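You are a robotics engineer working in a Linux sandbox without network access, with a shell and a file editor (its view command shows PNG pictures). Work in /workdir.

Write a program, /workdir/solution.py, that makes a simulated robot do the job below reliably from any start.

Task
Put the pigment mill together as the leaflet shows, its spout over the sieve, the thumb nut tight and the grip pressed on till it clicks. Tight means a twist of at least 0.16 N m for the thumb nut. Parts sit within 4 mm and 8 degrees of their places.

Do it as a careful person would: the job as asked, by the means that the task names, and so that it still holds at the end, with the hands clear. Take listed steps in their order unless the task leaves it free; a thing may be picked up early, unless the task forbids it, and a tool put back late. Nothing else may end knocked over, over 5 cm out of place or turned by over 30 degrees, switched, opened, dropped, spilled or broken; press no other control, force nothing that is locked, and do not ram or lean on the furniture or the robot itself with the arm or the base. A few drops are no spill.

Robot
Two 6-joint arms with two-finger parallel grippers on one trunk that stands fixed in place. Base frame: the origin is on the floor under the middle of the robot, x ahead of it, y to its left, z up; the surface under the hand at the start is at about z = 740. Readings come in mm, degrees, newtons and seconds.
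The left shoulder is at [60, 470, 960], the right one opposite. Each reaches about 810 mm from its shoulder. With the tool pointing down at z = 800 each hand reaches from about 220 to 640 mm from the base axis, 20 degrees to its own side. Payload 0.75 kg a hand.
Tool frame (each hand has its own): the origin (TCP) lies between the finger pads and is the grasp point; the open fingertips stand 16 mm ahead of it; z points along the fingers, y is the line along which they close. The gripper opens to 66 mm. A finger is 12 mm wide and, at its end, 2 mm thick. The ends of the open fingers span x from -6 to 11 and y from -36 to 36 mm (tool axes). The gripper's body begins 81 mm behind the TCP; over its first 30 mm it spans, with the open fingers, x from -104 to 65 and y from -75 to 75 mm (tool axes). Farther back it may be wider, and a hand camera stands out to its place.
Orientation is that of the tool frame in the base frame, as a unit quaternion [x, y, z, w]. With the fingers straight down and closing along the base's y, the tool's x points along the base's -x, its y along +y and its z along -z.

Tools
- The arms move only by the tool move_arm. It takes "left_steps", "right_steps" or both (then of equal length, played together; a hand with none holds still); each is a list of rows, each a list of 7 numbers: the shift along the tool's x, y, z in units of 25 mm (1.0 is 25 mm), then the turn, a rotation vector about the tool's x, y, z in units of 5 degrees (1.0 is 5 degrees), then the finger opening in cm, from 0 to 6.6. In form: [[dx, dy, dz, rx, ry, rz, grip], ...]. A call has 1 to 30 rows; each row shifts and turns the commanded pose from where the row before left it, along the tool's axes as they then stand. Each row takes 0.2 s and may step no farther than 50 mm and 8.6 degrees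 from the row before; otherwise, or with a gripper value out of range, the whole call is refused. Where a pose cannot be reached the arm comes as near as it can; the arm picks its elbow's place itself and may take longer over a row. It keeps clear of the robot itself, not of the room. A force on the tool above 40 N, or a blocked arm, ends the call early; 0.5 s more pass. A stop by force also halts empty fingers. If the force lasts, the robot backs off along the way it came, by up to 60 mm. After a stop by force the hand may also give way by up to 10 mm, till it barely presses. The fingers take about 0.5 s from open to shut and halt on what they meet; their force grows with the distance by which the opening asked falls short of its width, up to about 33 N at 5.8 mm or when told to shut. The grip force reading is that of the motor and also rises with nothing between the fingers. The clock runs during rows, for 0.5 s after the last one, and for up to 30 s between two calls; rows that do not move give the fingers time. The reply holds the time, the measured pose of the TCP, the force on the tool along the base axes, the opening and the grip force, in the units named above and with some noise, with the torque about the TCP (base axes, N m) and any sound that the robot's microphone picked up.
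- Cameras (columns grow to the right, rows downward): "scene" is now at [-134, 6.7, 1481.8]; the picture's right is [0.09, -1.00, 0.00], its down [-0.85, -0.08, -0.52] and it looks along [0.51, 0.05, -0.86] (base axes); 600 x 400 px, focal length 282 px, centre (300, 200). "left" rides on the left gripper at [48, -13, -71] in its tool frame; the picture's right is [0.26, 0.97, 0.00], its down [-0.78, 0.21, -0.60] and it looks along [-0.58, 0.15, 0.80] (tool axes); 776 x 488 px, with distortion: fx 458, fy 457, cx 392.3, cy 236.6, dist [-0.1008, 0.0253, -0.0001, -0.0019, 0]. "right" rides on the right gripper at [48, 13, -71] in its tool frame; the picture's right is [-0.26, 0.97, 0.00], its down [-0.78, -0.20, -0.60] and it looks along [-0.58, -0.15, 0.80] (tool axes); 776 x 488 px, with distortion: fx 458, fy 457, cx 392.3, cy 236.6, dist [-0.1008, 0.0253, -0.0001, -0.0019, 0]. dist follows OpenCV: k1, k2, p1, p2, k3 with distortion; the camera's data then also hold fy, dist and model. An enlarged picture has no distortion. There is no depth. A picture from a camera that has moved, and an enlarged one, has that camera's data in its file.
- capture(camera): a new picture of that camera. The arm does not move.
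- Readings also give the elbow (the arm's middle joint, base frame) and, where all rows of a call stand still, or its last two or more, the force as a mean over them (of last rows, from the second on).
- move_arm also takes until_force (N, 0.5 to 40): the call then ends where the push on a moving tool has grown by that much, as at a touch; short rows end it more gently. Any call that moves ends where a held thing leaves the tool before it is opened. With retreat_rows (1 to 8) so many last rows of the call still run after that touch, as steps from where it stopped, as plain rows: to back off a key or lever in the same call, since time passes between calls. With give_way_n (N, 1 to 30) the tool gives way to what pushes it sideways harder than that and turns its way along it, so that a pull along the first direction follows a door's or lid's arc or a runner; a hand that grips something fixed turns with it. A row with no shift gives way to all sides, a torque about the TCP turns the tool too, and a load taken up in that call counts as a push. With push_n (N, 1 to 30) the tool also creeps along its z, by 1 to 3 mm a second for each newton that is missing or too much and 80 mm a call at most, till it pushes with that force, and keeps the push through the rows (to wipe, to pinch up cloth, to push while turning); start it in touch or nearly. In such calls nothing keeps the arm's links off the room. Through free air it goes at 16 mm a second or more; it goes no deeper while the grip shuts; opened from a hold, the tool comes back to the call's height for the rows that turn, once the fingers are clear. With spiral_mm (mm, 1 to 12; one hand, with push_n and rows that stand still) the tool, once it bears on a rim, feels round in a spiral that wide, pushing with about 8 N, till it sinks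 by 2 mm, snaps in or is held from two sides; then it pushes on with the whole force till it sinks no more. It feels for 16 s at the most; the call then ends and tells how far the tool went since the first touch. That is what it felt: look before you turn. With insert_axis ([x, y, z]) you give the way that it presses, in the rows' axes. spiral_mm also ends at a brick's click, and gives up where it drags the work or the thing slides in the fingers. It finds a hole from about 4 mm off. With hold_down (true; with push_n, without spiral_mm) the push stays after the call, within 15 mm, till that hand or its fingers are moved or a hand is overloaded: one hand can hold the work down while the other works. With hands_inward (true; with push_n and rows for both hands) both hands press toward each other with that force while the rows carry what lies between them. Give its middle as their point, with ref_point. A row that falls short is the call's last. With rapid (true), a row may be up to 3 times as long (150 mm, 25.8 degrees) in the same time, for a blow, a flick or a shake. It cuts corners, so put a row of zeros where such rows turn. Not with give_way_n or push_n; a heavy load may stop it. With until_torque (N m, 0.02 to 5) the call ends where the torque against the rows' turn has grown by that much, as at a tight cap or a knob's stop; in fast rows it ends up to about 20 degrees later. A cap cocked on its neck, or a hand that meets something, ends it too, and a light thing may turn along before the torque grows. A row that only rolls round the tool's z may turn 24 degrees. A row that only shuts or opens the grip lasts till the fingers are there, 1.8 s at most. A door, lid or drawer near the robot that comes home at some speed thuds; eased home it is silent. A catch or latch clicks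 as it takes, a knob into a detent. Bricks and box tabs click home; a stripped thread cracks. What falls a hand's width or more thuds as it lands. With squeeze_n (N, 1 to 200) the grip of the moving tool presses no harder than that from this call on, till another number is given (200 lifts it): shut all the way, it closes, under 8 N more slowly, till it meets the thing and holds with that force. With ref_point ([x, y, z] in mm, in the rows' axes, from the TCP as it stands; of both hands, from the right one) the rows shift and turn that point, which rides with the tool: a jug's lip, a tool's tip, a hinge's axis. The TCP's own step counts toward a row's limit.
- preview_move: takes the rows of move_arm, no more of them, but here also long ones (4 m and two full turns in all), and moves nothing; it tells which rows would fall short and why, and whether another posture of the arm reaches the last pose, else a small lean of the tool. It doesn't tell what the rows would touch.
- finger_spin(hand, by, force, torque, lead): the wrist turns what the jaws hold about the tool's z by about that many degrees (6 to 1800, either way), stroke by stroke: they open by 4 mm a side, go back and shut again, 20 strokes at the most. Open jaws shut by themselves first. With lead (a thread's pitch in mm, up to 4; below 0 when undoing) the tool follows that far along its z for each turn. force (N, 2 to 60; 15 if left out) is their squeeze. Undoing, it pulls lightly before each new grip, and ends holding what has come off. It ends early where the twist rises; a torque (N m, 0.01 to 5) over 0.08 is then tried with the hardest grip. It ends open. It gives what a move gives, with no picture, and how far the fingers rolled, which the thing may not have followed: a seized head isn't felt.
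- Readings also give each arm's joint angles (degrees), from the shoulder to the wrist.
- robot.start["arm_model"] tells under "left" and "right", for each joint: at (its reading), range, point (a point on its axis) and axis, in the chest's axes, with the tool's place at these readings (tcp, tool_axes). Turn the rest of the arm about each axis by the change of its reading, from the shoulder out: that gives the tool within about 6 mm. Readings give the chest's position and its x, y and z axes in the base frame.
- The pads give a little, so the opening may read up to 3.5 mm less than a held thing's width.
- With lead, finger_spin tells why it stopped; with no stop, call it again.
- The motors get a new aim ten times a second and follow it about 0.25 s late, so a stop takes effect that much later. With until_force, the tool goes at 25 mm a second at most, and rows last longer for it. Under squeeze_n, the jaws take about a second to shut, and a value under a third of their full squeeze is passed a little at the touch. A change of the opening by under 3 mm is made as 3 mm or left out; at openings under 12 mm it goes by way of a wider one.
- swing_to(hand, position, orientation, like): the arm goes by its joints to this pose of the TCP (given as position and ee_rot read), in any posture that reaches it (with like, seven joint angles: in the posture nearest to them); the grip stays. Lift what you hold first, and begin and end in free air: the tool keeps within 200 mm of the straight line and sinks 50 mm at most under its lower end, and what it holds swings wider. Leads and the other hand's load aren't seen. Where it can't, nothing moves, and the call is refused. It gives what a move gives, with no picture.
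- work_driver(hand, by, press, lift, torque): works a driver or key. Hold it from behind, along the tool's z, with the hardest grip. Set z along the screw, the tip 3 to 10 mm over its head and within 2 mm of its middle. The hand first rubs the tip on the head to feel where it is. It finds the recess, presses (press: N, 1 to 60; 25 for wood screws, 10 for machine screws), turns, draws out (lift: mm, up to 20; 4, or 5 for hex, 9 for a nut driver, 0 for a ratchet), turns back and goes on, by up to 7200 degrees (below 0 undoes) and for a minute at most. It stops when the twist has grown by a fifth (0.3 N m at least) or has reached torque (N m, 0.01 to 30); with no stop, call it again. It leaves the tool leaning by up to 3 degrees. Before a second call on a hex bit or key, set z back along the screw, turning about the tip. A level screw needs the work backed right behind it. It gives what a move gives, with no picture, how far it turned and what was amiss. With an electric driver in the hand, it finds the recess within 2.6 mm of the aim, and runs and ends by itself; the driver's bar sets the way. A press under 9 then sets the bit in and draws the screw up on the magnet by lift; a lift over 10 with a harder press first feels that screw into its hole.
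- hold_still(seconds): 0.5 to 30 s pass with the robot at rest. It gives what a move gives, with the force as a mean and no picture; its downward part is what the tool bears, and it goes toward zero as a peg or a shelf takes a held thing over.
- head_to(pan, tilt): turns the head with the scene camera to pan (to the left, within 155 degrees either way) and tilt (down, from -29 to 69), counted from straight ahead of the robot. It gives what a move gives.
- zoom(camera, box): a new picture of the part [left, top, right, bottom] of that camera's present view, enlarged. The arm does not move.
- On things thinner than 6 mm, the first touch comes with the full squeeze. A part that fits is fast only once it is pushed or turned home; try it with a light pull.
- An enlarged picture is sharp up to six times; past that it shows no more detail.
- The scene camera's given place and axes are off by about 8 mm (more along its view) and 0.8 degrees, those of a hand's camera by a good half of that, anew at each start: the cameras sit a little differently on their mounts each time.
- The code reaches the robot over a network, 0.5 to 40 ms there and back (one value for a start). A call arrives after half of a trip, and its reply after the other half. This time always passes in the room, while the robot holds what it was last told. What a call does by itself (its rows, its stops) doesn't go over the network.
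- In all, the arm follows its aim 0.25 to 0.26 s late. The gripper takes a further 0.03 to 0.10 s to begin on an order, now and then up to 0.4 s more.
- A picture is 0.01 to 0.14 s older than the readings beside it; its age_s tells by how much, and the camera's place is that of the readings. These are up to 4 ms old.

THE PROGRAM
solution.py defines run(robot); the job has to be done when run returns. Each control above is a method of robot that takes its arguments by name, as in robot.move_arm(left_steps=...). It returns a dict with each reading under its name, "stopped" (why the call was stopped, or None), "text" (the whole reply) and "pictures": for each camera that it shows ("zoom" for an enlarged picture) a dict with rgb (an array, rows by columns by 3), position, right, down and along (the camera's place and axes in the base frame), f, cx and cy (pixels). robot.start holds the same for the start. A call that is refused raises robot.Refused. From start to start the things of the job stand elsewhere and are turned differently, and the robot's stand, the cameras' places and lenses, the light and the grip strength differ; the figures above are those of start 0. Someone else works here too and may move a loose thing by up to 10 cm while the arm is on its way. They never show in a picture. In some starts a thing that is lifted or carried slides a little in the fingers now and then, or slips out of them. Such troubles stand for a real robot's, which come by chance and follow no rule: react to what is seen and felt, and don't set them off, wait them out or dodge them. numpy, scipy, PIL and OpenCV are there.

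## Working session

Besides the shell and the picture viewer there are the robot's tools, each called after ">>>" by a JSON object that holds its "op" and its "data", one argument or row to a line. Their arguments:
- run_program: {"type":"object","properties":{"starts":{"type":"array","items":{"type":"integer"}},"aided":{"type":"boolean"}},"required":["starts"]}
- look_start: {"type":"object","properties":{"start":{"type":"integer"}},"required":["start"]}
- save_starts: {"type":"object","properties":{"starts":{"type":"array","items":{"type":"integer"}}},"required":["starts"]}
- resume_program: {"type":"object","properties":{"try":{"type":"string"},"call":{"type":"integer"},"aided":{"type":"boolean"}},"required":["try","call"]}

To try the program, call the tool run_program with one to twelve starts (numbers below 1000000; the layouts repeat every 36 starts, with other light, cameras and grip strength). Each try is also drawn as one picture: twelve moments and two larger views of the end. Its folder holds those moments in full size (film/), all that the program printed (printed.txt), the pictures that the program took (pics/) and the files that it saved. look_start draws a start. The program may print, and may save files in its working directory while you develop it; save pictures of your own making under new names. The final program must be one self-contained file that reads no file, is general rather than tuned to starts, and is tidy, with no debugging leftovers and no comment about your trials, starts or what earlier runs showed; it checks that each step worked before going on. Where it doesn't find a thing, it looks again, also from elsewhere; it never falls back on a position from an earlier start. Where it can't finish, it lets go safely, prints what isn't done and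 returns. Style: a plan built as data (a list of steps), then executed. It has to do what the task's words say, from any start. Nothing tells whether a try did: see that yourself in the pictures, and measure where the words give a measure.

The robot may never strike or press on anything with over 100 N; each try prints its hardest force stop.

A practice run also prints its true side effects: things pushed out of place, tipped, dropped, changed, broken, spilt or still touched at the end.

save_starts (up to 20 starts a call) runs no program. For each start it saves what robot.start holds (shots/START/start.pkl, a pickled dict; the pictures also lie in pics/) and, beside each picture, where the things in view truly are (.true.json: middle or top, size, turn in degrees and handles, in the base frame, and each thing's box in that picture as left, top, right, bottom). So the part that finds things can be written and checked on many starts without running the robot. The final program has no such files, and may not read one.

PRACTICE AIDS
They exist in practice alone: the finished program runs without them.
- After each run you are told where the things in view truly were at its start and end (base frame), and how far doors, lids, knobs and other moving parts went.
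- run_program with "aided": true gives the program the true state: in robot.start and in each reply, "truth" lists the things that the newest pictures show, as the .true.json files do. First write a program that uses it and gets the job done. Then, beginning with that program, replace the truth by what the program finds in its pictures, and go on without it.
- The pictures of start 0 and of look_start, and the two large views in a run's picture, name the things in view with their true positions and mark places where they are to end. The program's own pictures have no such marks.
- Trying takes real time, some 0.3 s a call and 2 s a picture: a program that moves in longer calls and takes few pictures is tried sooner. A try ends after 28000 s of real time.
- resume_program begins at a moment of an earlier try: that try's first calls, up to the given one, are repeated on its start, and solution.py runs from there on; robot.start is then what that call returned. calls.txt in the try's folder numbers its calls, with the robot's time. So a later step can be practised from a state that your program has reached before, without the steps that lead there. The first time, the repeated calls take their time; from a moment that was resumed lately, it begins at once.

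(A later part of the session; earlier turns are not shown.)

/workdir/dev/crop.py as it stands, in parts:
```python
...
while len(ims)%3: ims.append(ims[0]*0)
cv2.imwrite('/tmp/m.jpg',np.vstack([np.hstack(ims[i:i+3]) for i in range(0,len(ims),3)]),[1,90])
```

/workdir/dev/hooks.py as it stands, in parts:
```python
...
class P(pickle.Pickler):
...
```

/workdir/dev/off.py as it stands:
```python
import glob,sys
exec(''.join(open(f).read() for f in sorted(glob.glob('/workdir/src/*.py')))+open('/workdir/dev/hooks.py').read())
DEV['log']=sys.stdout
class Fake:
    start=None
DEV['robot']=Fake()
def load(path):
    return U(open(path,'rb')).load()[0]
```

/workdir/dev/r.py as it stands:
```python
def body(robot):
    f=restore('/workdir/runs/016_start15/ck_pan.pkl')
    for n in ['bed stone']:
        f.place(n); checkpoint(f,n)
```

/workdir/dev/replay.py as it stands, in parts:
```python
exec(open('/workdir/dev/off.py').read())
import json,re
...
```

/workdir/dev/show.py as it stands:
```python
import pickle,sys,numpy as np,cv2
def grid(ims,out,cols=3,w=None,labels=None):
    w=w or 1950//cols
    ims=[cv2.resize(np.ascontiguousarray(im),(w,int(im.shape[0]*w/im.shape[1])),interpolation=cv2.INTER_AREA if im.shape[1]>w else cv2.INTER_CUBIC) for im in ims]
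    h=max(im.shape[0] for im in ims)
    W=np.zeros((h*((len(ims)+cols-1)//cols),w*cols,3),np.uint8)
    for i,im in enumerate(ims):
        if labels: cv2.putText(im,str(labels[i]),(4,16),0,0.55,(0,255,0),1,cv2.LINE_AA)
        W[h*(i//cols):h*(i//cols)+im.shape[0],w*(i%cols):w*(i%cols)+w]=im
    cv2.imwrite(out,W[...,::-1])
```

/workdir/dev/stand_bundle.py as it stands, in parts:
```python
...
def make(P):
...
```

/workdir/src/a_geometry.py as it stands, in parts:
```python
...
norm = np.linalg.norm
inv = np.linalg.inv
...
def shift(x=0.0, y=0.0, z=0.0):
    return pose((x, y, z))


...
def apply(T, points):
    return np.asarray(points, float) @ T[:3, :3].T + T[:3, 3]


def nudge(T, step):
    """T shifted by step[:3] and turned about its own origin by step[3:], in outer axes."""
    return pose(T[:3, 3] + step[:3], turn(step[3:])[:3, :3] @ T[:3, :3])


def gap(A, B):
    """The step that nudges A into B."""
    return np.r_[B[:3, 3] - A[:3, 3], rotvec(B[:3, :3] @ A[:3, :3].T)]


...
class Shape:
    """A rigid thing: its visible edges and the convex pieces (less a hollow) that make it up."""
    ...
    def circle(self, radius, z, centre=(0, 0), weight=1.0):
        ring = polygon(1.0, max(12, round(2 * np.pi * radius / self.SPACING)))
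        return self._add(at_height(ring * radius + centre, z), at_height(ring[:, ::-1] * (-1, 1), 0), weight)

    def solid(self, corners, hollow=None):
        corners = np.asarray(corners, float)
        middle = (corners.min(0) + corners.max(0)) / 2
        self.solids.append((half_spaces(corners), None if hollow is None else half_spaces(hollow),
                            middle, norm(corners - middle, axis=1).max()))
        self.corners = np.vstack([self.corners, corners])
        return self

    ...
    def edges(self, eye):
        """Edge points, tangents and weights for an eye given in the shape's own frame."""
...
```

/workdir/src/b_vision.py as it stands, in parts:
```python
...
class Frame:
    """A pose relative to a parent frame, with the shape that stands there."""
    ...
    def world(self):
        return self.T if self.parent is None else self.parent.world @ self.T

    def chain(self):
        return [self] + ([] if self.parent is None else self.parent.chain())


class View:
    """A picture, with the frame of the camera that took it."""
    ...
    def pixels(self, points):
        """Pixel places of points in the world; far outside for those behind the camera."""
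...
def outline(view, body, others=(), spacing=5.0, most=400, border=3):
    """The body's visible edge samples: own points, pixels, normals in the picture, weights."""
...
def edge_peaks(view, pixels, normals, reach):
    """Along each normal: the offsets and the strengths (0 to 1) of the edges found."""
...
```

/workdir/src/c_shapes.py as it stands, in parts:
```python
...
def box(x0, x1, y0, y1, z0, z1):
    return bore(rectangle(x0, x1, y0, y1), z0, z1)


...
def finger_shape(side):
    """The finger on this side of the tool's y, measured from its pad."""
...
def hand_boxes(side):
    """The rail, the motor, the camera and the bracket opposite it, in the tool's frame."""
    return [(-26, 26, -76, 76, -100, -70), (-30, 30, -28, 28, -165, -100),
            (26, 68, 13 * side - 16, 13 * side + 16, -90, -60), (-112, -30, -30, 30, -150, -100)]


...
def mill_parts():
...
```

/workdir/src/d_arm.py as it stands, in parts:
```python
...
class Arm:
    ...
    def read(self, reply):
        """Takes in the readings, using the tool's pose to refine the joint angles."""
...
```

View /workdir/leaf.png

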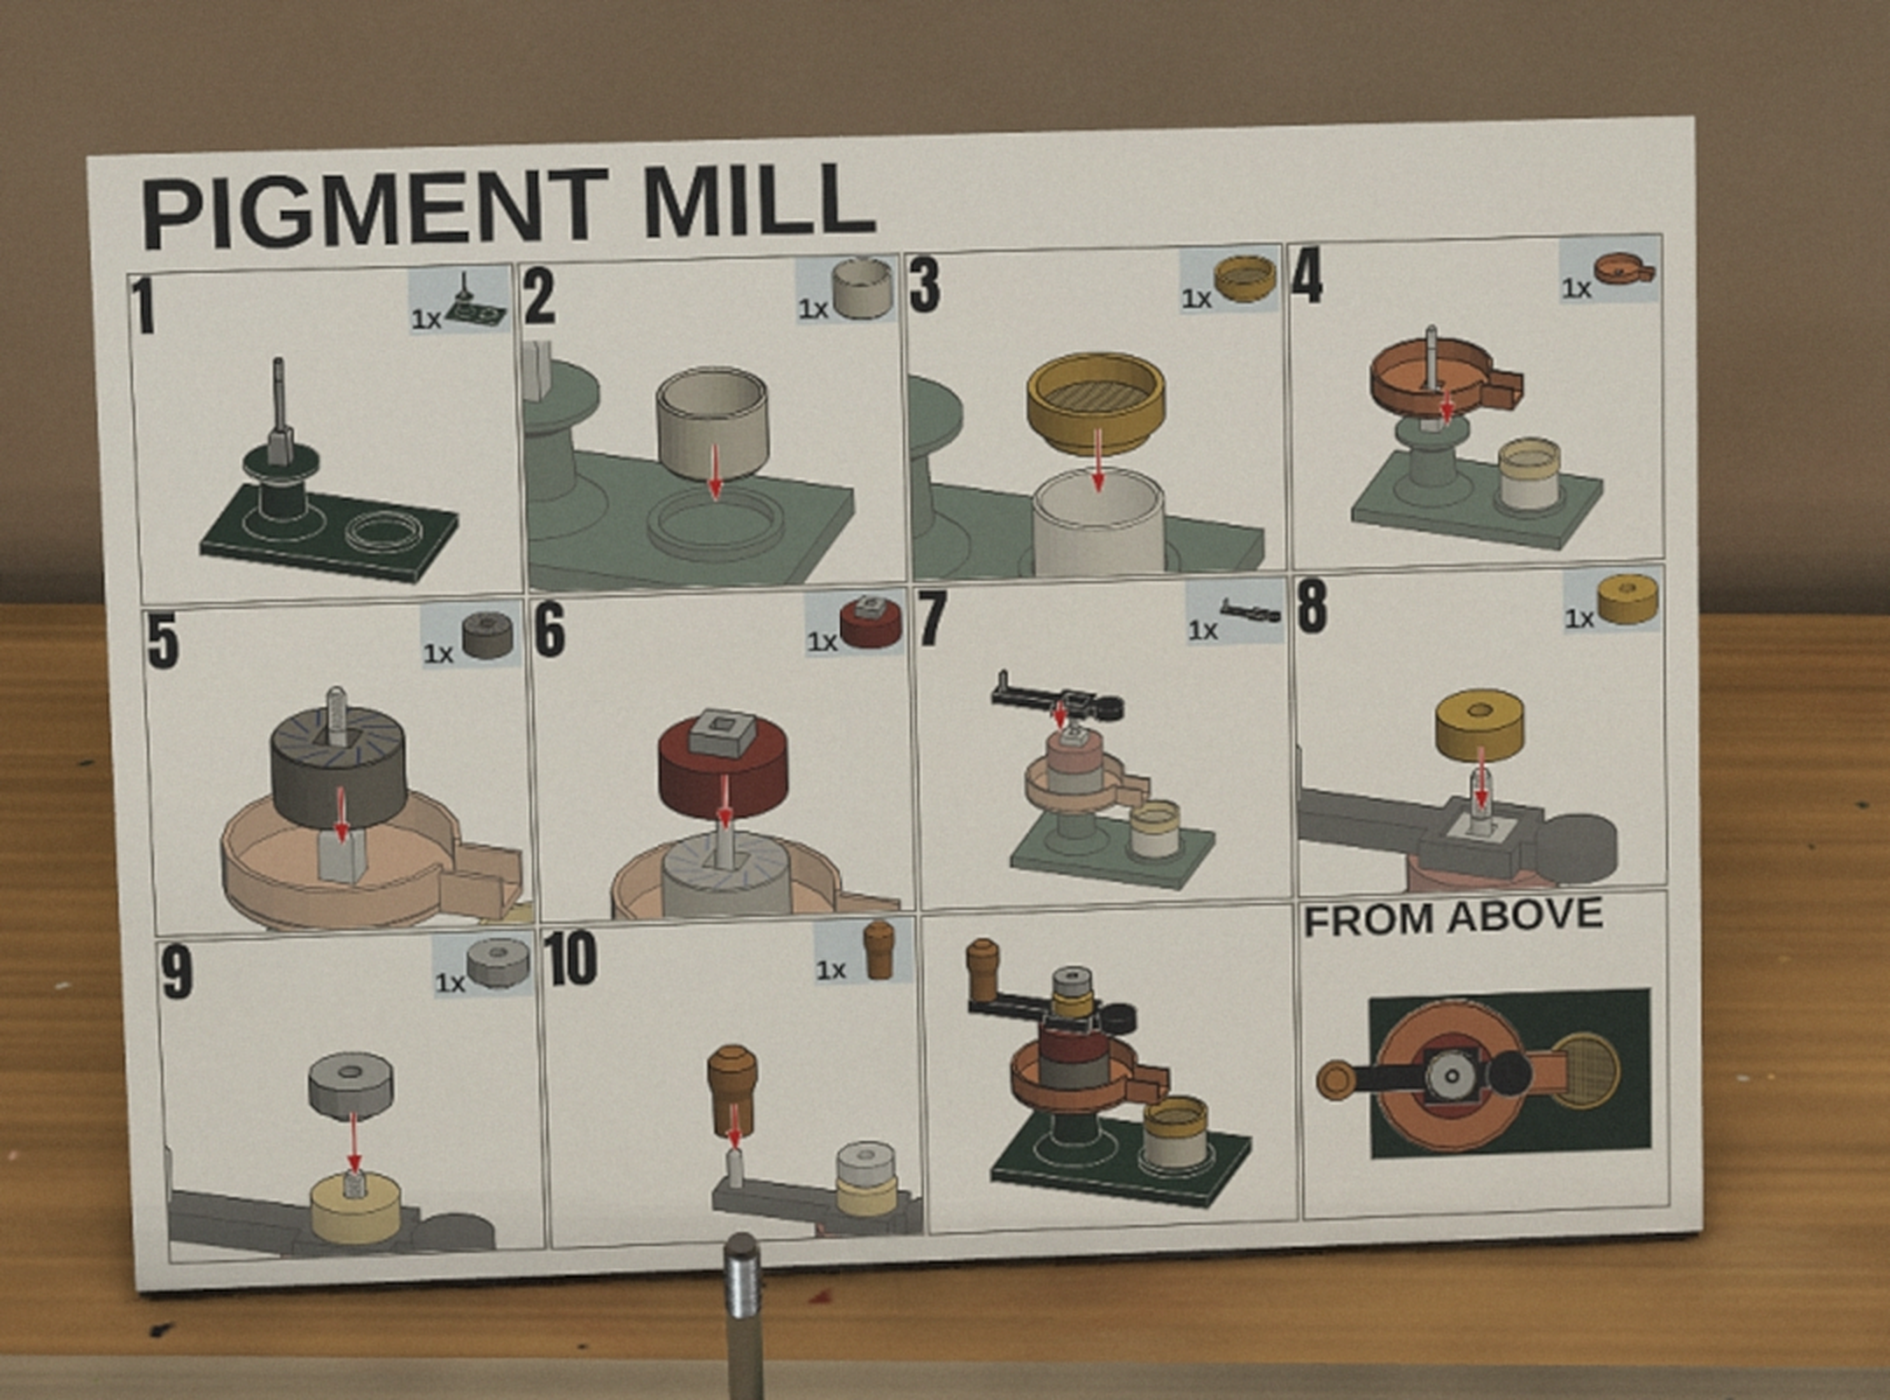

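```bash
cd /workdir && cat dev/lib.py | head -130; ls -la data; nproc
```

```text
import glob,pickle,sys,os,time
import numpy as np
np.set_printoptions(precision=2,suppress=True,linewidth=170)
for _f in sorted(glob.glob('/workdir/src/*.py')):
    exec(compile(open(_f).read(),_f,'exec'),globals())
sys.path.insert(0,'/workdir/dev')
from show import grid
def draw(view,bodies,things=(),scale=2,im=None,col=(0,255,0),crop=None):
    if im is None: im=cv2.resize(np.ascontiguousarray(view.rgb),None,fx=scale,fy=scale,interpolation=cv2.INTER_CUBIC)
    allp=[]
    for b in bodies:
        _,px,n,w=outline(view,b,things,spacing=4,most=1500)
        allp.append(px)
        for p in px: cv2.circle(im,tuple(np.round(((p+.5)*scale-.5)*8).astype(int).tolist()),6,col,-1,cv2.LINE_AA,3)
    if crop is not None and len(np.vstack(allp)):
        P=np.vstack(allp); c=(P.min(0)+P.max(0))/2; h=(P.max(0)-P.min(0)).max()/2+crop
        im=cv2.getRectSubPix(im,(int(2*h*scale),int(2*h*scale)),tuple((c*scale).tolist()))
    return im
from scipy.spatial import cKDTree
def bundle(items,P,free,reaches=(6,4,3,2,2),sig=2.0,most=500,spacing=4,verbose=True):
    """items: (view, body, others); bodies have .make(P)->Shape"""
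    loose=[]
    for v,b,o in items:
        for f in v.frame.chain()+b.chain():
            if f.spread is not None and f not in loose: loose.append(f)
    n=6*len(loose); m=len(free); P0=dict(P)
    stiff=np.r_[np.concatenate([f.spread for f in loose]+[[]]),np.full(m,sig)]**-2.
    for reach in reaches:
        cache={}
        def shp(mk,k=None):
            if (mk,k) not in cache: cache[mk,k]=mk(P if k is None else {**P,k:P[k]+0.1})
            return cache[mk,k]
        for v,b,o in items:
            for x in [b,*o]:
                if hasattr(x,'make'): x.shape=shp(x.make)
        terms=[]
        for v,b,o in items:
            own,px,nm,w=outline(v,b,o,spacing,most)
            if len(own)<4: terms.append(None); continue
            pts=apply(b.world,own)
            slope=np.stack([((v.pixels(pts+0.01*d)-px)*nm).sum(1) for d in np.eye(3)],1)*100
            idx=[];cols=[]
            for i,f in enumerate(loose):
                sg=(f in b.chain())-(f in v.frame.chain())
                if sg:
                    ax=np.eye(3) if f.parent is None else f.parent.world[:3,:3]
                    cols.append(sg*np.c_[slope@ax,np.radians(np.cross(pts-f.world[:3,3],slope))@ax]); idx+=range(6*i,6*i+6)
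            if hasattr(b,'make'):
                eye=apply(inv(b.world),v.frame.world[:3,3])
                E0,T0,_=b.shape.edges(eye); t0=T0[cKDTree(E0).query(own)[1]]
                for j,k in enumerate(free):
                    E,T,_=shp(b.make,k).edges(eye)
                    if E.shape==E0.shape and np.allclose(E,E0): continue
                    dd,ii=cKDTree(np.c_[E,T*3]).query(np.c_[own,t0*3])
                    d=E[ii]-own; d-=T[ii]*(d*T[ii]).sum(1)[:,None]
                    # curvature correction for circles
                    d=np.where((dd<0.6)[:,None],d,0)
                    cols.append(((d@b.world[:3,:3].T)*slope).sum(1)[:,None]/0.1); idx.append(n+j)
            terms.append((np.array(idx),np.hstack(cols),w,*edge_peaks(v,px,nm,reach)))
        drift=np.r_[np.concatenate([gap(f.expected,f.T) for f in loose]+[[]]),[P[k]-P0[k] for k in free]]
        step=np.zeros(n+m)
        for width in np.geomspace(0.6*reach,max(0.2*reach,0.55),7):
            H,g,sc=np.diag(stiff),-stiff*drift,[]
            for t in terms:
                if t is None: sc.append(0); continue
                idx,J,w,pl,st=t
                miss=pl-(J@step[idx])[:,None]; pull=st**2*np.exp(-.5*(miss/width)**2)
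                tr=w[:,None]*pull/(pull.sum(1,keepdims=True)+.15)/(1+width**2)
                H[np.ix_(idx,idx)]+=J.T@(J*tr.sum(1)[:,None]); g[idx]+=J.T@(tr*pl).sum(1)
                sc.append((st*np.exp(-.5*miss**2)).max(1)@w/w.sum())
            step=np.linalg.solve(H,g)
        sd=np.sqrt(np.diag(inv(H)))
        for i,f in enumerate(loose): f.T=nudge(f.T,step[6*i:6*i+6]); f.doubt=sd[6*i:6*i+6]
        for j,k in enumerate(free): P[k]+=step[n+j]
    if verbose: print('score',np.mean(sc).round(3),np.min(sc).round(2),' '.join(f'{k}={P[k]:.2f}({sd[n+j]:.2f})' for j,k in enumerate(free)))
    for v,b,o in items:
        if hasattr(b,'make'): b.shape=b.make(P)
    return np.array(sc)
def toolpose(r,h): return pose(r[h+'_position'],Rotation.from_quat(r[h+'_ee_rot']).as_matrix())
MO=pickle.load(open('/workdir/dev/mount.pkl','rb'))
def _finger(sg):
    s=Shape(); V=lambda x,y,z:np.array([x,sg*y,z])
    A,B,C,Dd=V(7.1,0,16),V(-2.8,0,16),V(17.1,5.1,-35),V(-21.2,5.1,-35)
    A2,B2,C2,D2=V(7.1,1.75,16),V(-2.8,1.75,16),V(17.1,24.5,-35),V(-21.2,24.5,-35)
    s.line(A,B).line(B,Dd).line(A2,A2+(C2-A2)*0.8).line(A,A2).solid([A,B,C,Dd,A2,B2,C2,D2])
    s.solid([V(x,y,z) for x,z in((16,-28),(23,-40),(23,-62),(-28,-62),(-20,-28)) for y in(5,33)])
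    s.slack=-0.6
    return s
FING={1:_finger(1),-1:_finger(-1)}
def fingers(tool,w): return [Frame(shift(y=sg*w/2),parent=tool,shape=FING[sg]) for sg in(1,-1)]
def calib(D,h):
    cam=Frame(MO[h],(4,.35)); pairs=[]
    for d in D:
        if d['cam']==h and d['tag']=='finger' and d['read'][h+'_width']>10:
            v=View(d['pic'],cam); fs=fingers(None,d['read'][h+'_width'])
            if not pairs:
                o=[outline(v,b,fs) for b in fs]; px,n,w=[np.concatenate([x[i] for x in o]) for i in(1,2,3)]
                sc,sh=best_shifts(slide(v,px,n,w,60,4),4,1)[0]
                c=v.pixels(np.array([0,0,5.])); v.frame.T[:3,3]+=(v.ray(c)-v.ray(c+sh))*90
            pairs+=[(v,f) for f in fs]
    sc=fit(pairs,reaches=(30,20,12,8,4,2,2))
    assert min(s for s,n in sc)>0.6,sc
    return cam.T
def aim(v,tool,b,others,reach=100):
    _,px,n,w=outline(v,b,others)
    sc,sh=best_shifts(slide(v,px,n,w,reach,4),4,1)[0]
    c=px.mean(0); R=turn_onto(v.ray(c+sh),v.ray(c)); e=v.frame.world[:3,3]
    tool.T=pose(e)@R@pose(-e)@tool.T
def handview(d,mount,spread=(10,3)):
    h=d['cam']; tool=Frame(camera_pose(d['pic'])@inv(MO[h]),spread)
    return View(d['pic'],Frame(mount,parent=tool)),tool,fingers(tool,d['read'][h+'_width'])
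def stand_shape():
    P=dict(px=54.5,py0=-134.7,py1=54.6,pe=10.4,ph=11.8,ry=-88.3,ro=31.1,ri=26.05,rh=17.2,cr=34,ch=23,colr=19.25,fr=32,f0=65.8,f1=69.8,sq=16,s1=97,s2=100,sq2=12,sr=3.68,t0=164.5,t1=167,tr=2.7,bh=6,bx=56.25,by0=-136.6,by1=56.3,bw=10.1,bl=25.1,bm=25.1,rx=0)
    src=open('/workdir/dev/stand_bundle.py').read(); ns=dict(globals()); exec(src[src.index('def make'):src.index('items=[]')],ns)
    return ns['make'](P)
import base
from scipy.optimize import least_squares
def armfit(X,h):
    """X: (q, true tool pose)"""
    def model(p,q): return pose(*base.fk(h,q+p[:6]))@nudge(np.eye(4),p[6:12])
    def res(p): return np.r_[np.ravel([gap(model(p,q),T)/[.4,.4,.4,.1,.1,.1] for q,T in X]),p/np.r_[[3]*6,[1.5]*3,[.2]*3]]
    o=least_squares(res,np.zeros(12),loss='soft_l1',f_scale=2); r=o.fun[:-12].reshape(-1,6)*[.4,.4,.4,.1,.1,.1]
    return (lambda q:model(o.x,q)),o.x,r
total 261852
drwxr-xr-x 2 agent agent      4096 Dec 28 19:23 .
drwxr-xr-x 9 agent agent      4096 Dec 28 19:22 ..
-rw-r--r-- 1 agent agent  63619739 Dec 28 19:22 016_start13.pkl
-rw-r--r-- 1 agent agent  68162455 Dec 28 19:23 016_start15.pkl
-rw-r--r-- 1 agent agent 136329847 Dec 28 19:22 016_start18.pkl
2
```

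```bash
cd /workdir && tail -n 90 runs/016_start18/log.txt | cut -c1-230
```

```text
[396 543s 682]   settle [-1.06  2.11  2.82  0.16 -0.09 -0.07]
[398 543s 684] #130 measure crank [0.59 0.7  0.3  0.42 0.   0.   0.   0.66 0.58 0.68 0.   0.62 0.67 0.47] [-0.06  0.21 -0.02 -0.08 -0.05 -0.03] [ 0.15  0.11  0.15 -0.03  0.06 -0.05] [-0.03  0.01 -0.06  0.   -0.03  0.01]
[398 543s 684]  align [-0.97  2.02  2.81  0.22 -0.05 -0.04]
[399 545s 687]   settle [-0.36  0.56 -0.1   0.37  0.09  0.22]
[400 546s 689]   settle [ 1.12 -0.42  2.5   0.16 -0.18 -0.54]
[401 547s 691]   settle [ 2.03  1.04  2.81  0.26 -0.49 -0.23]
[402 548s 694]   lower 8.5 [ 1.06 -0.   -4.29 -0.2   0.05  0.02]
[403 549s 695]   lower 5.5 [-0.17 -0.95 -3.62 -0.36 -0.02  0.02]
[404 550s 699]   lower 2.5 [ 0.19  0.97 -0.75 -0.05 -0.15  0.44]
[405 551s 702]   lower 0 [-0.12  0.92  1.75  0.29 -0.15  0.42]
[405 551s 702] height 0.2969960933983202
[409 554s 707] #132 measure crank [0.67 0.74 0.23 0.62 0.   0.   0.   0.71 0.   0.71 0.   0.68 0.74 0.48] [-0.32 -0.68  0.1  -0.02 -0.34 -0.02] [-0.59 -0.87 -0.13  0.15 -0.15  0.16] [-0.   -0.29 -0.46 -0.38  0.41 -0.07]
[409 554s 707] SEATED crank [-0.14  0.72 -0.17 -0.09  0.26  0.35]
[409 554s 707] CHECKPOINT crank 409
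[409 554s 708] route collar 1.29 [(np.float64(1.29), 'left')] [array([523.07, 380.04, 751.48]), array([525.38,  43.74, 895.  ])]
[409 554s 708]  grasp left z [ 0.39  0.44 -0.81] -> [ 0.16 -0.59 -0.79] q [ 26.    38.41 101.59 -55.16  44.83 -62.27] [ 35.    40.36  65.24  31.71  49.2  124.86]
[412 566s 718] #134 spot collar 0.88 [-0.75  0.67  0.89  1.19 -1.9   0.01]
[414 568s 721] #135 spot collar 0.84 [-0.31 -0.11  0.1   0.07  0.25 -0.  ]
[415 570s 722]   settle [-1.53  0.81 -0.85  0.64  0.26 -0.1 ]
[416 571s 723]   settle [-0.21  0.09  0.4  -0.08 -0.01 -0.1 ]
[417 572s 726] width 31.8
[419 575s 731] #136 hand collar 0.79 [ 0.23  0.74 -0.45 -2.33 -0.27 -1.82]
[421 589s 751] watch 3.56 hidden 0.25 sight [ 0.89  0.39 -0.24] dist 210.0
[423 595s 760] #137 hand collar 0.78 [ 0.1  -0.05 -0.17  0.08 -0.03  0.03]
[425 595s 762] #138 measure collar [0.79 0.85 0.51 0.17 0.4  0.   0.8  0.   0.47 0.82 0.   0.44 0.56 0.46 0.67 0.75] [ 1.58 -2.06 -0.79  0.37  0.63 -0.44] [ 2.07  0.28  0.85  0.11  0.55 -0.07] [ 0.13 -0.58 -0.26  2.14 -0.02  1.66]
[425 595s 762]  align [ -3.33   1.78 -16.63  -1.79   2.05  -0.  ]
[426 598s 765]   settle [-0.74 -1.96  2.86 -0.54  0.   -0.13]
[427 599s 768]   settle [-0.61 -0.87 -1.76  0.1   0.23 -0.06]
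[428 600s 769]   settle [-0.08 -0.98 -1.16  0.03  0.01 -0.03]
[430 600s 771] #140 measure collar [0.8  0.89 0.33 0.13 0.37 0.   0.78 0.   0.7  0.81 0.   0.42 0.26 0.56 0.65 0.76] [ 0.16 -0.16 -0.23  0.    0.37  0.4 ] [ 0.53 -0.35 -0.02  0.02  0.07  0.06] [ 0.01 -0.12 -0.1   0.37 -0.21  0.29]
[430 600s 771]  align [-0.29 -0.91 -1.   -0.3   0.04 -0.  ]
[431 602s 773]   settle [-0.24 -1.24  1.94 -0.3   0.06 -0.33]
[432 603s 775]   settle [ 1.06 -1.1   3.08 -0.47 -0.32 -0.01]
[433 604s 777]   settle [ 1.16  0.33  1.01 -0.08 -0.21  0.2 ]
[435 604s 778] #142 measure collar [0.81 0.8  0.28 0.12 0.37 0.   0.79 0.   0.73 0.79 0.   0.42 0.3  0.56 0.66 0.76] [ 0.52  0.3  -0.28  0.02  0.19  0.12] [ 0.21 -0.06  0.12  0.   -0.03  0.14] [ 0.   -0.02  0.02  0.13  0.1   0.11]
[435 604s 779]  align [ 0.74  0.02  1.33 -0.04 -0.2  -0.  ]
[436 606s 781]   settle [-0.92 -1.54  1.36 -0.52  0.39  0.11]
[437 607s 782]   settle [-0.46 -0.92  0.49 -0.19 -0.04 -0.14]
[438 608s 784]   settle [ 0.44  0.03 -0.39  0.09 -0.33 -0.13]
[440 608s 785] #144 measure collar [0.8  0.82 0.32 0.14 0.32 0.   0.79 0.   0.73 0.79 0.   0.37 0.36 0.55 0.64 0.77] [-0.17 -0.21  0.19 -0.01  0.08  0.07] [ 0.02 -0.08 -0.23 -0.01  0.02  0.01] [ 0.01 -0.02  0.01  0.08  0.07  0.07]
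[440 608s 785]  align [ 0.68  0.28 -0.57  0.14 -0.29 -0.  ]
[441 610s 788]   settle [-0.91 -1.81  0.98 -0.65  0.67  0.32]
[442 611s 789]   settle [-0.12 -0.3  -0.19 -0.01  0.17 -0.06]
[444 611s 791] #146 measure collar [0.81 0.81 0.31 0.1  0.32 0.   0.79 0.   0.73 0.8  0.   0.43 0.35 0.54 0.64 0.75] [ 0.18 -0.14 -0.1  -0.05  0.01 -0.01] [-0.12  0.16  0.09  0.   -0.   -0.04] [ 0.02 -0.   -0.03 -0.01 -0.02 -0.01]
[444 611s 791]  align [-0.36 -0.16 -0.14  0.02  0.15  0.  ]
[445 613s 794]   lower 25.6 [-0.34 -0.4  -0.55 -0.13  0.28  0.17]
[446 614s 796]   lower 22.6 [ 0.01 -0.76  2.36 -0.19 -0.11 -0.14]
[447 615s 798]   lower 19.6 [ 0.49 -0.82  5.25 -0.34 -0.15 -0.14]
[448 617s 803]   lower 11.6 [ 1.4   0.36  0.7  -0.25 -0.25  0.23]
[449 618s 806]   lower 3.6 [ 1.02  0.26  1.48 -0.21 -0.26  0.24]
[450 620s 808]   lower 0 [ 0.82  0.19  1.67 -0.1   0.06  0.29]
[450 620s 808] height 0.18095179091972113
[454 624s 815] #148 measure collar [0.8  0.79 0.24 0.16 0.05 0.   0.27 0.   0.83 0.77 0.68 0.4  0.45 0.5  0.68 0.75] [-0.05  0.46  0.3   0.02  0.08 -0.32] [ 0.16  0.18 -0.05 -0.04  0.07 -0.03] [ 0.03 -0.17 -0.34 -0.42  0.75  0.  ]
[454 624s 815] SEATED collar [  0.87  -0.    -0.16  -0.62   0.74 -14.56]
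[454 624s 815] CHECKPOINT collar 454
[454 624s 816] route thumb nut 2.55 [(np.float64(2.55), 'right')] [array([ 375.7 , -212.55,  751.42]), array([525.38,  43.74, 909.  ])]
[454 624s 816]  grasp right z [-0.52  0.5  -0.69] -> [ 0.5   0.5  -0.71] q [  22.46   43.55   96.06   37.81   69.9  -138.32] [ 51.    44.65  57.71 -12.07  32.74  10.99]
[458 638s 828] #150 spot thumb nut 0.84 [-1.33 -0.71  0.83 -0.82 -0.82 -0.14]
[460 640s 830] #151 spot thumb nut 0.82 [ 0.46 -0.1   0.51  0.07 -0.2  -0.52]
[461 642s 831]   settle [-1.3   0.32 -0.87  0.27  0.31  0.18]
[462 643s 832]   settle [-1.07  0.34 -0.68  0.26  0.26  0.19]
[463 644s 835] width 29.8
[465 647s 839] #152 hand thumb nut 0.7 [-0.17 -0.13  0.69 -2.06 -0.32 -1.81]
[467 656s 853] watch 2.51 hidden 0.17 sight [ 0.11 -0.97 -0.24] dist 210.0
[469 662s 861] #153 hand thumb nut 0.76 [ 0.07 -0.04  0.16 -0.57  0.41 -0.64]
[471 662s 863] #154 measure thumb nut [0.76 0.61 0.19 0.17 0.   0.   0.   0.   0.   0.73 0.   0.34 0.   0.56 0.83 0.62 0.74 0.69] [ 2.77  0.12 -0.12  0.08  0.04 -0.17] [ 3.98 -2.06 -2.57 -0.58  0.76 -0.53] [ 0.01 -0.03 -0.01  0.76
[471 662s 863]  align [  2.32  -0.4  -11.29   0.7   -1.14  -0.  ]
[472 664s 867]   settle [ 1.58  2.29  2.95  0.29 -0.37  0.37]
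[473 665s 870]   settle [ 0.7   1.02  2.69  0.14 -0.5   0.34]
[474 667s 873]   settle [ 0.92  1.04  2.51  0.3  -0.52 -0.08]
[476 667s 874] #156 measure thumb nut [0.76 0.63 0.18 0.18 0.   0.   0.   0.   0.   0.77 0.   0.38 0.   0.54 0.78 0.63 0.72 0.7 ] [-0.02 -0.01 -0.14 -0.17  0.25 -0.01] [-0.17 -0.12 -0.27 -0.04  0.08  0.1 ] [ 0.09  0.03 -0.23  0.2 
[476 667s 875]  align [ 1.39  1.34  2.66  0.42 -0.75  0.  ]
[477 668s 878]   settle [ 0.68  2.24  2.02  0.08 -0.51  0.42]
[478 669s 880]   settle [ 0.07  0.93  3.11  0.49 -0.18 -0.27]
[479 670s 882]   settle [ 0.69 -0.28 -1.61  0.07 -0.03 -0.04]
[481 670s 883] #158 measure thumb nut [0.75 0.59 0.21 0.22 0.   0.   0.   0.   0.   0.77 0.   0.36 0.   0.54 0.84 0.59 0.71 0.69] [0.24 0.2  0.15 0.09 0.06 0.01] [0.13 0.18 0.01 0.03 0.09 0.02] [ 0.01 -0.03 -0.   -0.21  0.03 -0.23
[481 670s 883]  align [ 0.48 -0.46 -1.75  0.01 -0.1  -0.  ]
[482 672s 886]   settle [ 0.87  1.13  2.82  0.24 -0.03  0.2 ]
[483 673s 889]   settle [ 0.44  0.51  2.74  0.21 -0.33  0.19]
[484 674s 891]   settle [-0.26 -0.31 -1.65 -0.26  0.07  0.15]
[486 674s 892] #160 measure thumb nut [0.75 0.58 0.26 0.2  0.   0.   0.   0.   0.   0.77 0.   0.39 0.   0.53 0.81 0.6  0.71 0.68] [-0.04 -0.12  0.06  0.04  0.05  0.02] [-0.25 -0.04  0.33 -0.01 -0.03  0.05] [ 0.02  0.   -0.03  0.05
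[486 674s 892]  align [-0.21 -0.26 -1.74 -0.25  0.03 -0.  ]
[487 676s 894]   lower 13.2 [-0.21 -1.33 -1.64 -0.06  0.09 -0.09]
[488 677s 897]   lower 10.2 [-0.19 -0.6   1.56  0.21  0.12 -0.2 ]
[489 678s 900]   lower 7.2 [ 0.04  0.26  4.42  0.11 -0.63  0.02]
[490 679s 904]   lower 0 [ 0.98  1.71 11.51  1.15 -1.15  0.21]
[490 679s 904] height 10.2130821762388
[494 683s 909] #162 measure thumb nut [0.69 0.58 0.17 0.08 0.   0.   0.   0.   0.   0.78 0.   0.43 0.   0.55 0.79 0.62 0.79 0.67] [-0.54 -0.39  0.27 -0.04 -0.04  0.07] [-0.03 -0.08  0.12  0.06 -0.07  0.06] [-0.4   0.6  -0.46 -8.07
[494 683s 909] SEATED thumb nut [   0.95    2.72    9.75   -2.93   -7.96 -119.72]
[494 683s 909] CHECKPOINT thumb nut 494
```

```bash
cd /workdir && cat > dev/ds.py <<'EOF'
exec(open('/workdir/dev/off.py').read())
from scipy.spatial import cKDTree
def mkview(s,frame=None):
    rgb,f,c,d=s['view']
    return View(dict(rgb=rgb,f=f[0],fy=f[1],cx=c[0]+.5,cy=c[1]+.5,dist=d),frame or Frame(s['cam']))
FS={s:finger_shape(s) for s in(-1,1)}
def arm_bodies(s):
    out=[]
    for side,T,w in s['arms']:
        sh=Shape()
        for b in hand_boxes(side): sh.solid(box(*b))
        t=Frame(T,shape=sh); out+=[t]+[Frame(shift(y=k*w/2),t,FS[k]) for k in(-1,1)]
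    return out
def crop(view,body,things=(),dots=True,W=600,H=460,gamma=.7,others=()):
    px=outline(view,body,things,spacing=3,most=900)[1]
    allp=view.pixels(apply(body.world,body.shape.corners)); lo,hi=np.clip(allp.min(0),0,view.size),np.clip(allp.max(0),0,view.size)
    c=(lo+hi)/2; k=min(W/((hi-lo)[0]*1.1+10),H/((hi-lo)[1]*1.1+10))
    M=np.array([[k,0,W/2-k*c[0]],[0,k,H/2-k*c[1]]])
    im=cv2.warpAffine(np.ascontiguousarray(view.rgb),M,(W,H),flags=cv2.INTER_CUBIC); im=(255*(im/255)**gamma).astype(np.uint8)
    if dots:
        for b,col in [(body,(0,255,0))]+[(o,(0,255,255)) for o in others]:
            for p in outline(view,b,things,spacing=12/k,most=900)[1]@M[:,:2].T+M[:,2]: cv2.circle(im,tuple(np.round(p*8).astype(int).tolist()),9,col,-1,cv2.LINE_AA,3)
    return im
def sheet(ims,c=3,path='/tmp/m.jpg'):
    ims=list(ims)
    while len(ims)%c: ims.append(ims[0]*0)
    cv2.imwrite(path,np.vstack([np.hstack(ims[i:i+c]) for i in range(0,len(ims),c)])[...,::-1],[1,90])
def bundle(items,spreads,P,free,reaches=(6,4,3,2,2),sig=2.0,most=500,spacing=4):
    """items: (view, body, others); bodies may have .make(P)->Shape"""
    loose=list(spreads); n=6*len(loose); m=len(free); P0=dict(P); exp=[f.T for f in loose]; index={id(f):i for i,f in enumerate(loose)}
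    stiff=np.r_[np.concatenate([np.repeat(s,6//len(s)) for s in spreads.values()]),np.full(m,sig)]**-2.
    for reach in reaches:
        cache={}
        def shp(mk,k=None):
            if (mk,k) not in cache: cache[mk,k]=mk(P if k is None else {**P,k:P[k]+0.1})
            return cache[mk,k]
        for v,b,o in items:
            for x in [b,*o]:
                if hasattr(x,'make'): x.shape=shp(x.make)
        terms=[]
        for v,b,o in items:
            own,px,nm,w=outline(v,b,o,spacing,most)
            if len(own)<4: terms.append(None); continue
            pts=apply(b.world,own)
            slope=np.stack([((v.pixels(pts+0.01*d)-px)*nm).sum(1) for d in np.eye(3)],1)*100
            idx=[];cols=[]
            for f in set(b.chain()+v.frame.chain()):
                sg=(f in b.chain())-(f in v.frame.chain())
                if sg and id(f) in index:
                    i=index[id(f)]; ax=np.eye(3) if f.parent is None else f.parent.world[:3,:3]
                    cols.append(sg*np.c_[slope@ax,np.radians(np.cross(pts-f.world[:3,3],slope))@ax]); idx+=range(6*i,6*i+6)
            if hasattr(b,'make'):
                eye=apply(inv(b.world),v.frame.world[:3,3])
                E0,T0,_=b.shape.edges(eye); t0=T0[cKDTree(E0).query(own)[1]]
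                for j,k in enumerate(free):
                    E,T,_=shp(b.make,k).edges(eye)
                    if E.shape==E0.shape and np.allclose(E,E0): continue
                    dd,ii=cKDTree(np.c_[E,T*3]).query(np.c_[own,t0*3])
                    d=E[ii]-own; tt=T[ii]+t0; tt/=norm(tt,axis=1)[:,None]; d-=tt*(d*tt).sum(1)[:,None]
                    d=np.where((dd<0.6)[:,None],d,0)
                    cols.append(((d@b.world[:3,:3].T)*slope).sum(1)[:,None]/0.1); idx.append(n+j)
            terms.append((np.array(idx),np.hstack(cols),w,*edge_peaks(v,px,nm,reach)) if cols else None)
        drift=np.r_[np.concatenate([gap(T,f.T) for T,f in zip(exp,loose)]),[P[k]-P0[k] for k in free]]
        step=np.zeros(n+m)
        for width in np.geomspace(0.6*reach,max(0.2*reach,0.55),7):
            H,g,sc=np.diag(stiff),-stiff*drift,[]
            for t in terms:
                if t is None: sc.append(np.nan); continue
                idx,J,w,pl,st=t
                miss=pl-(J@step[idx])[:,None]; pull=st**2*np.exp(-.5*(miss/width)**2)
                tr=w[:,None]*pull/(pull.sum(1,keepdims=True)+.15)/(1+width**2)
                H[np.ix_(idx,idx)]+=J.T@(J*tr.sum(1)[:,None]); g[idx]+=J.T@(tr*pl).sum(1)
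                sc.append((st*np.exp(-.5*miss**2)).max(1)@w/w.sum())
            step=np.linalg.solve(H,g)
        sd=np.sqrt(np.diag(inv(H)))
        for i,f in enumerate(loose): f.T=nudge(f.T,step[6*i:6*i+6])
        for j,k in enumerate(free): P[k]+=step[n+j]
    print('score',np.nanmean(sc).round(3),' '.join(f'{k}={P[k]:.2f}({sd[n+j]:.2f})' for j,k in enumerate(free)))
    for v,b,o in items:
        if hasattr(b,'make'): b.shape=b.make(P)
    return np.array(sc)
EOF
cat > /tmp/a.py <<'EOF'
exec(open('/workdir/dev/ds.py').read())
D=pickle.load(open('/workdir/data/016_start18.pkl','rb')); parts=mill_parts(); ims=[]
for name in ['bed stone','runner stone','thumb nut','collar']:
    L=[(k,s) for k,s in D if s[0]['name']==name]; print(name,[k[0] for k,s in L])
    for s in [[s for k,s in L if k=='spot'][-1][0],[s for k,s in L if k=='hand'][-1][0],[s for k,s in L if k=='measure'][1][1]]:
        ims.append(crop(mkview(s),Frame(s['frames'][name],shape=parts[name].shape),dots=False))
sheet(ims)
EOF
python3 /tmp/a.py
```

```text
bed stone ['s', 's', 'h', 'h', 'm', 'm', 'm', 'm', 'm', 'm', 'm', 'm']
runner stone ['s', 's', 'h', 'h', 'm', 'm', 'm', 'm', 'm']
thumb nut ['s', 's', 'h', 'h', 'm', 'm', 'm', 'm']
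collar ['s', 's', 'h', 'h', 'm', 'm', 'm', 'm', 'm']
```

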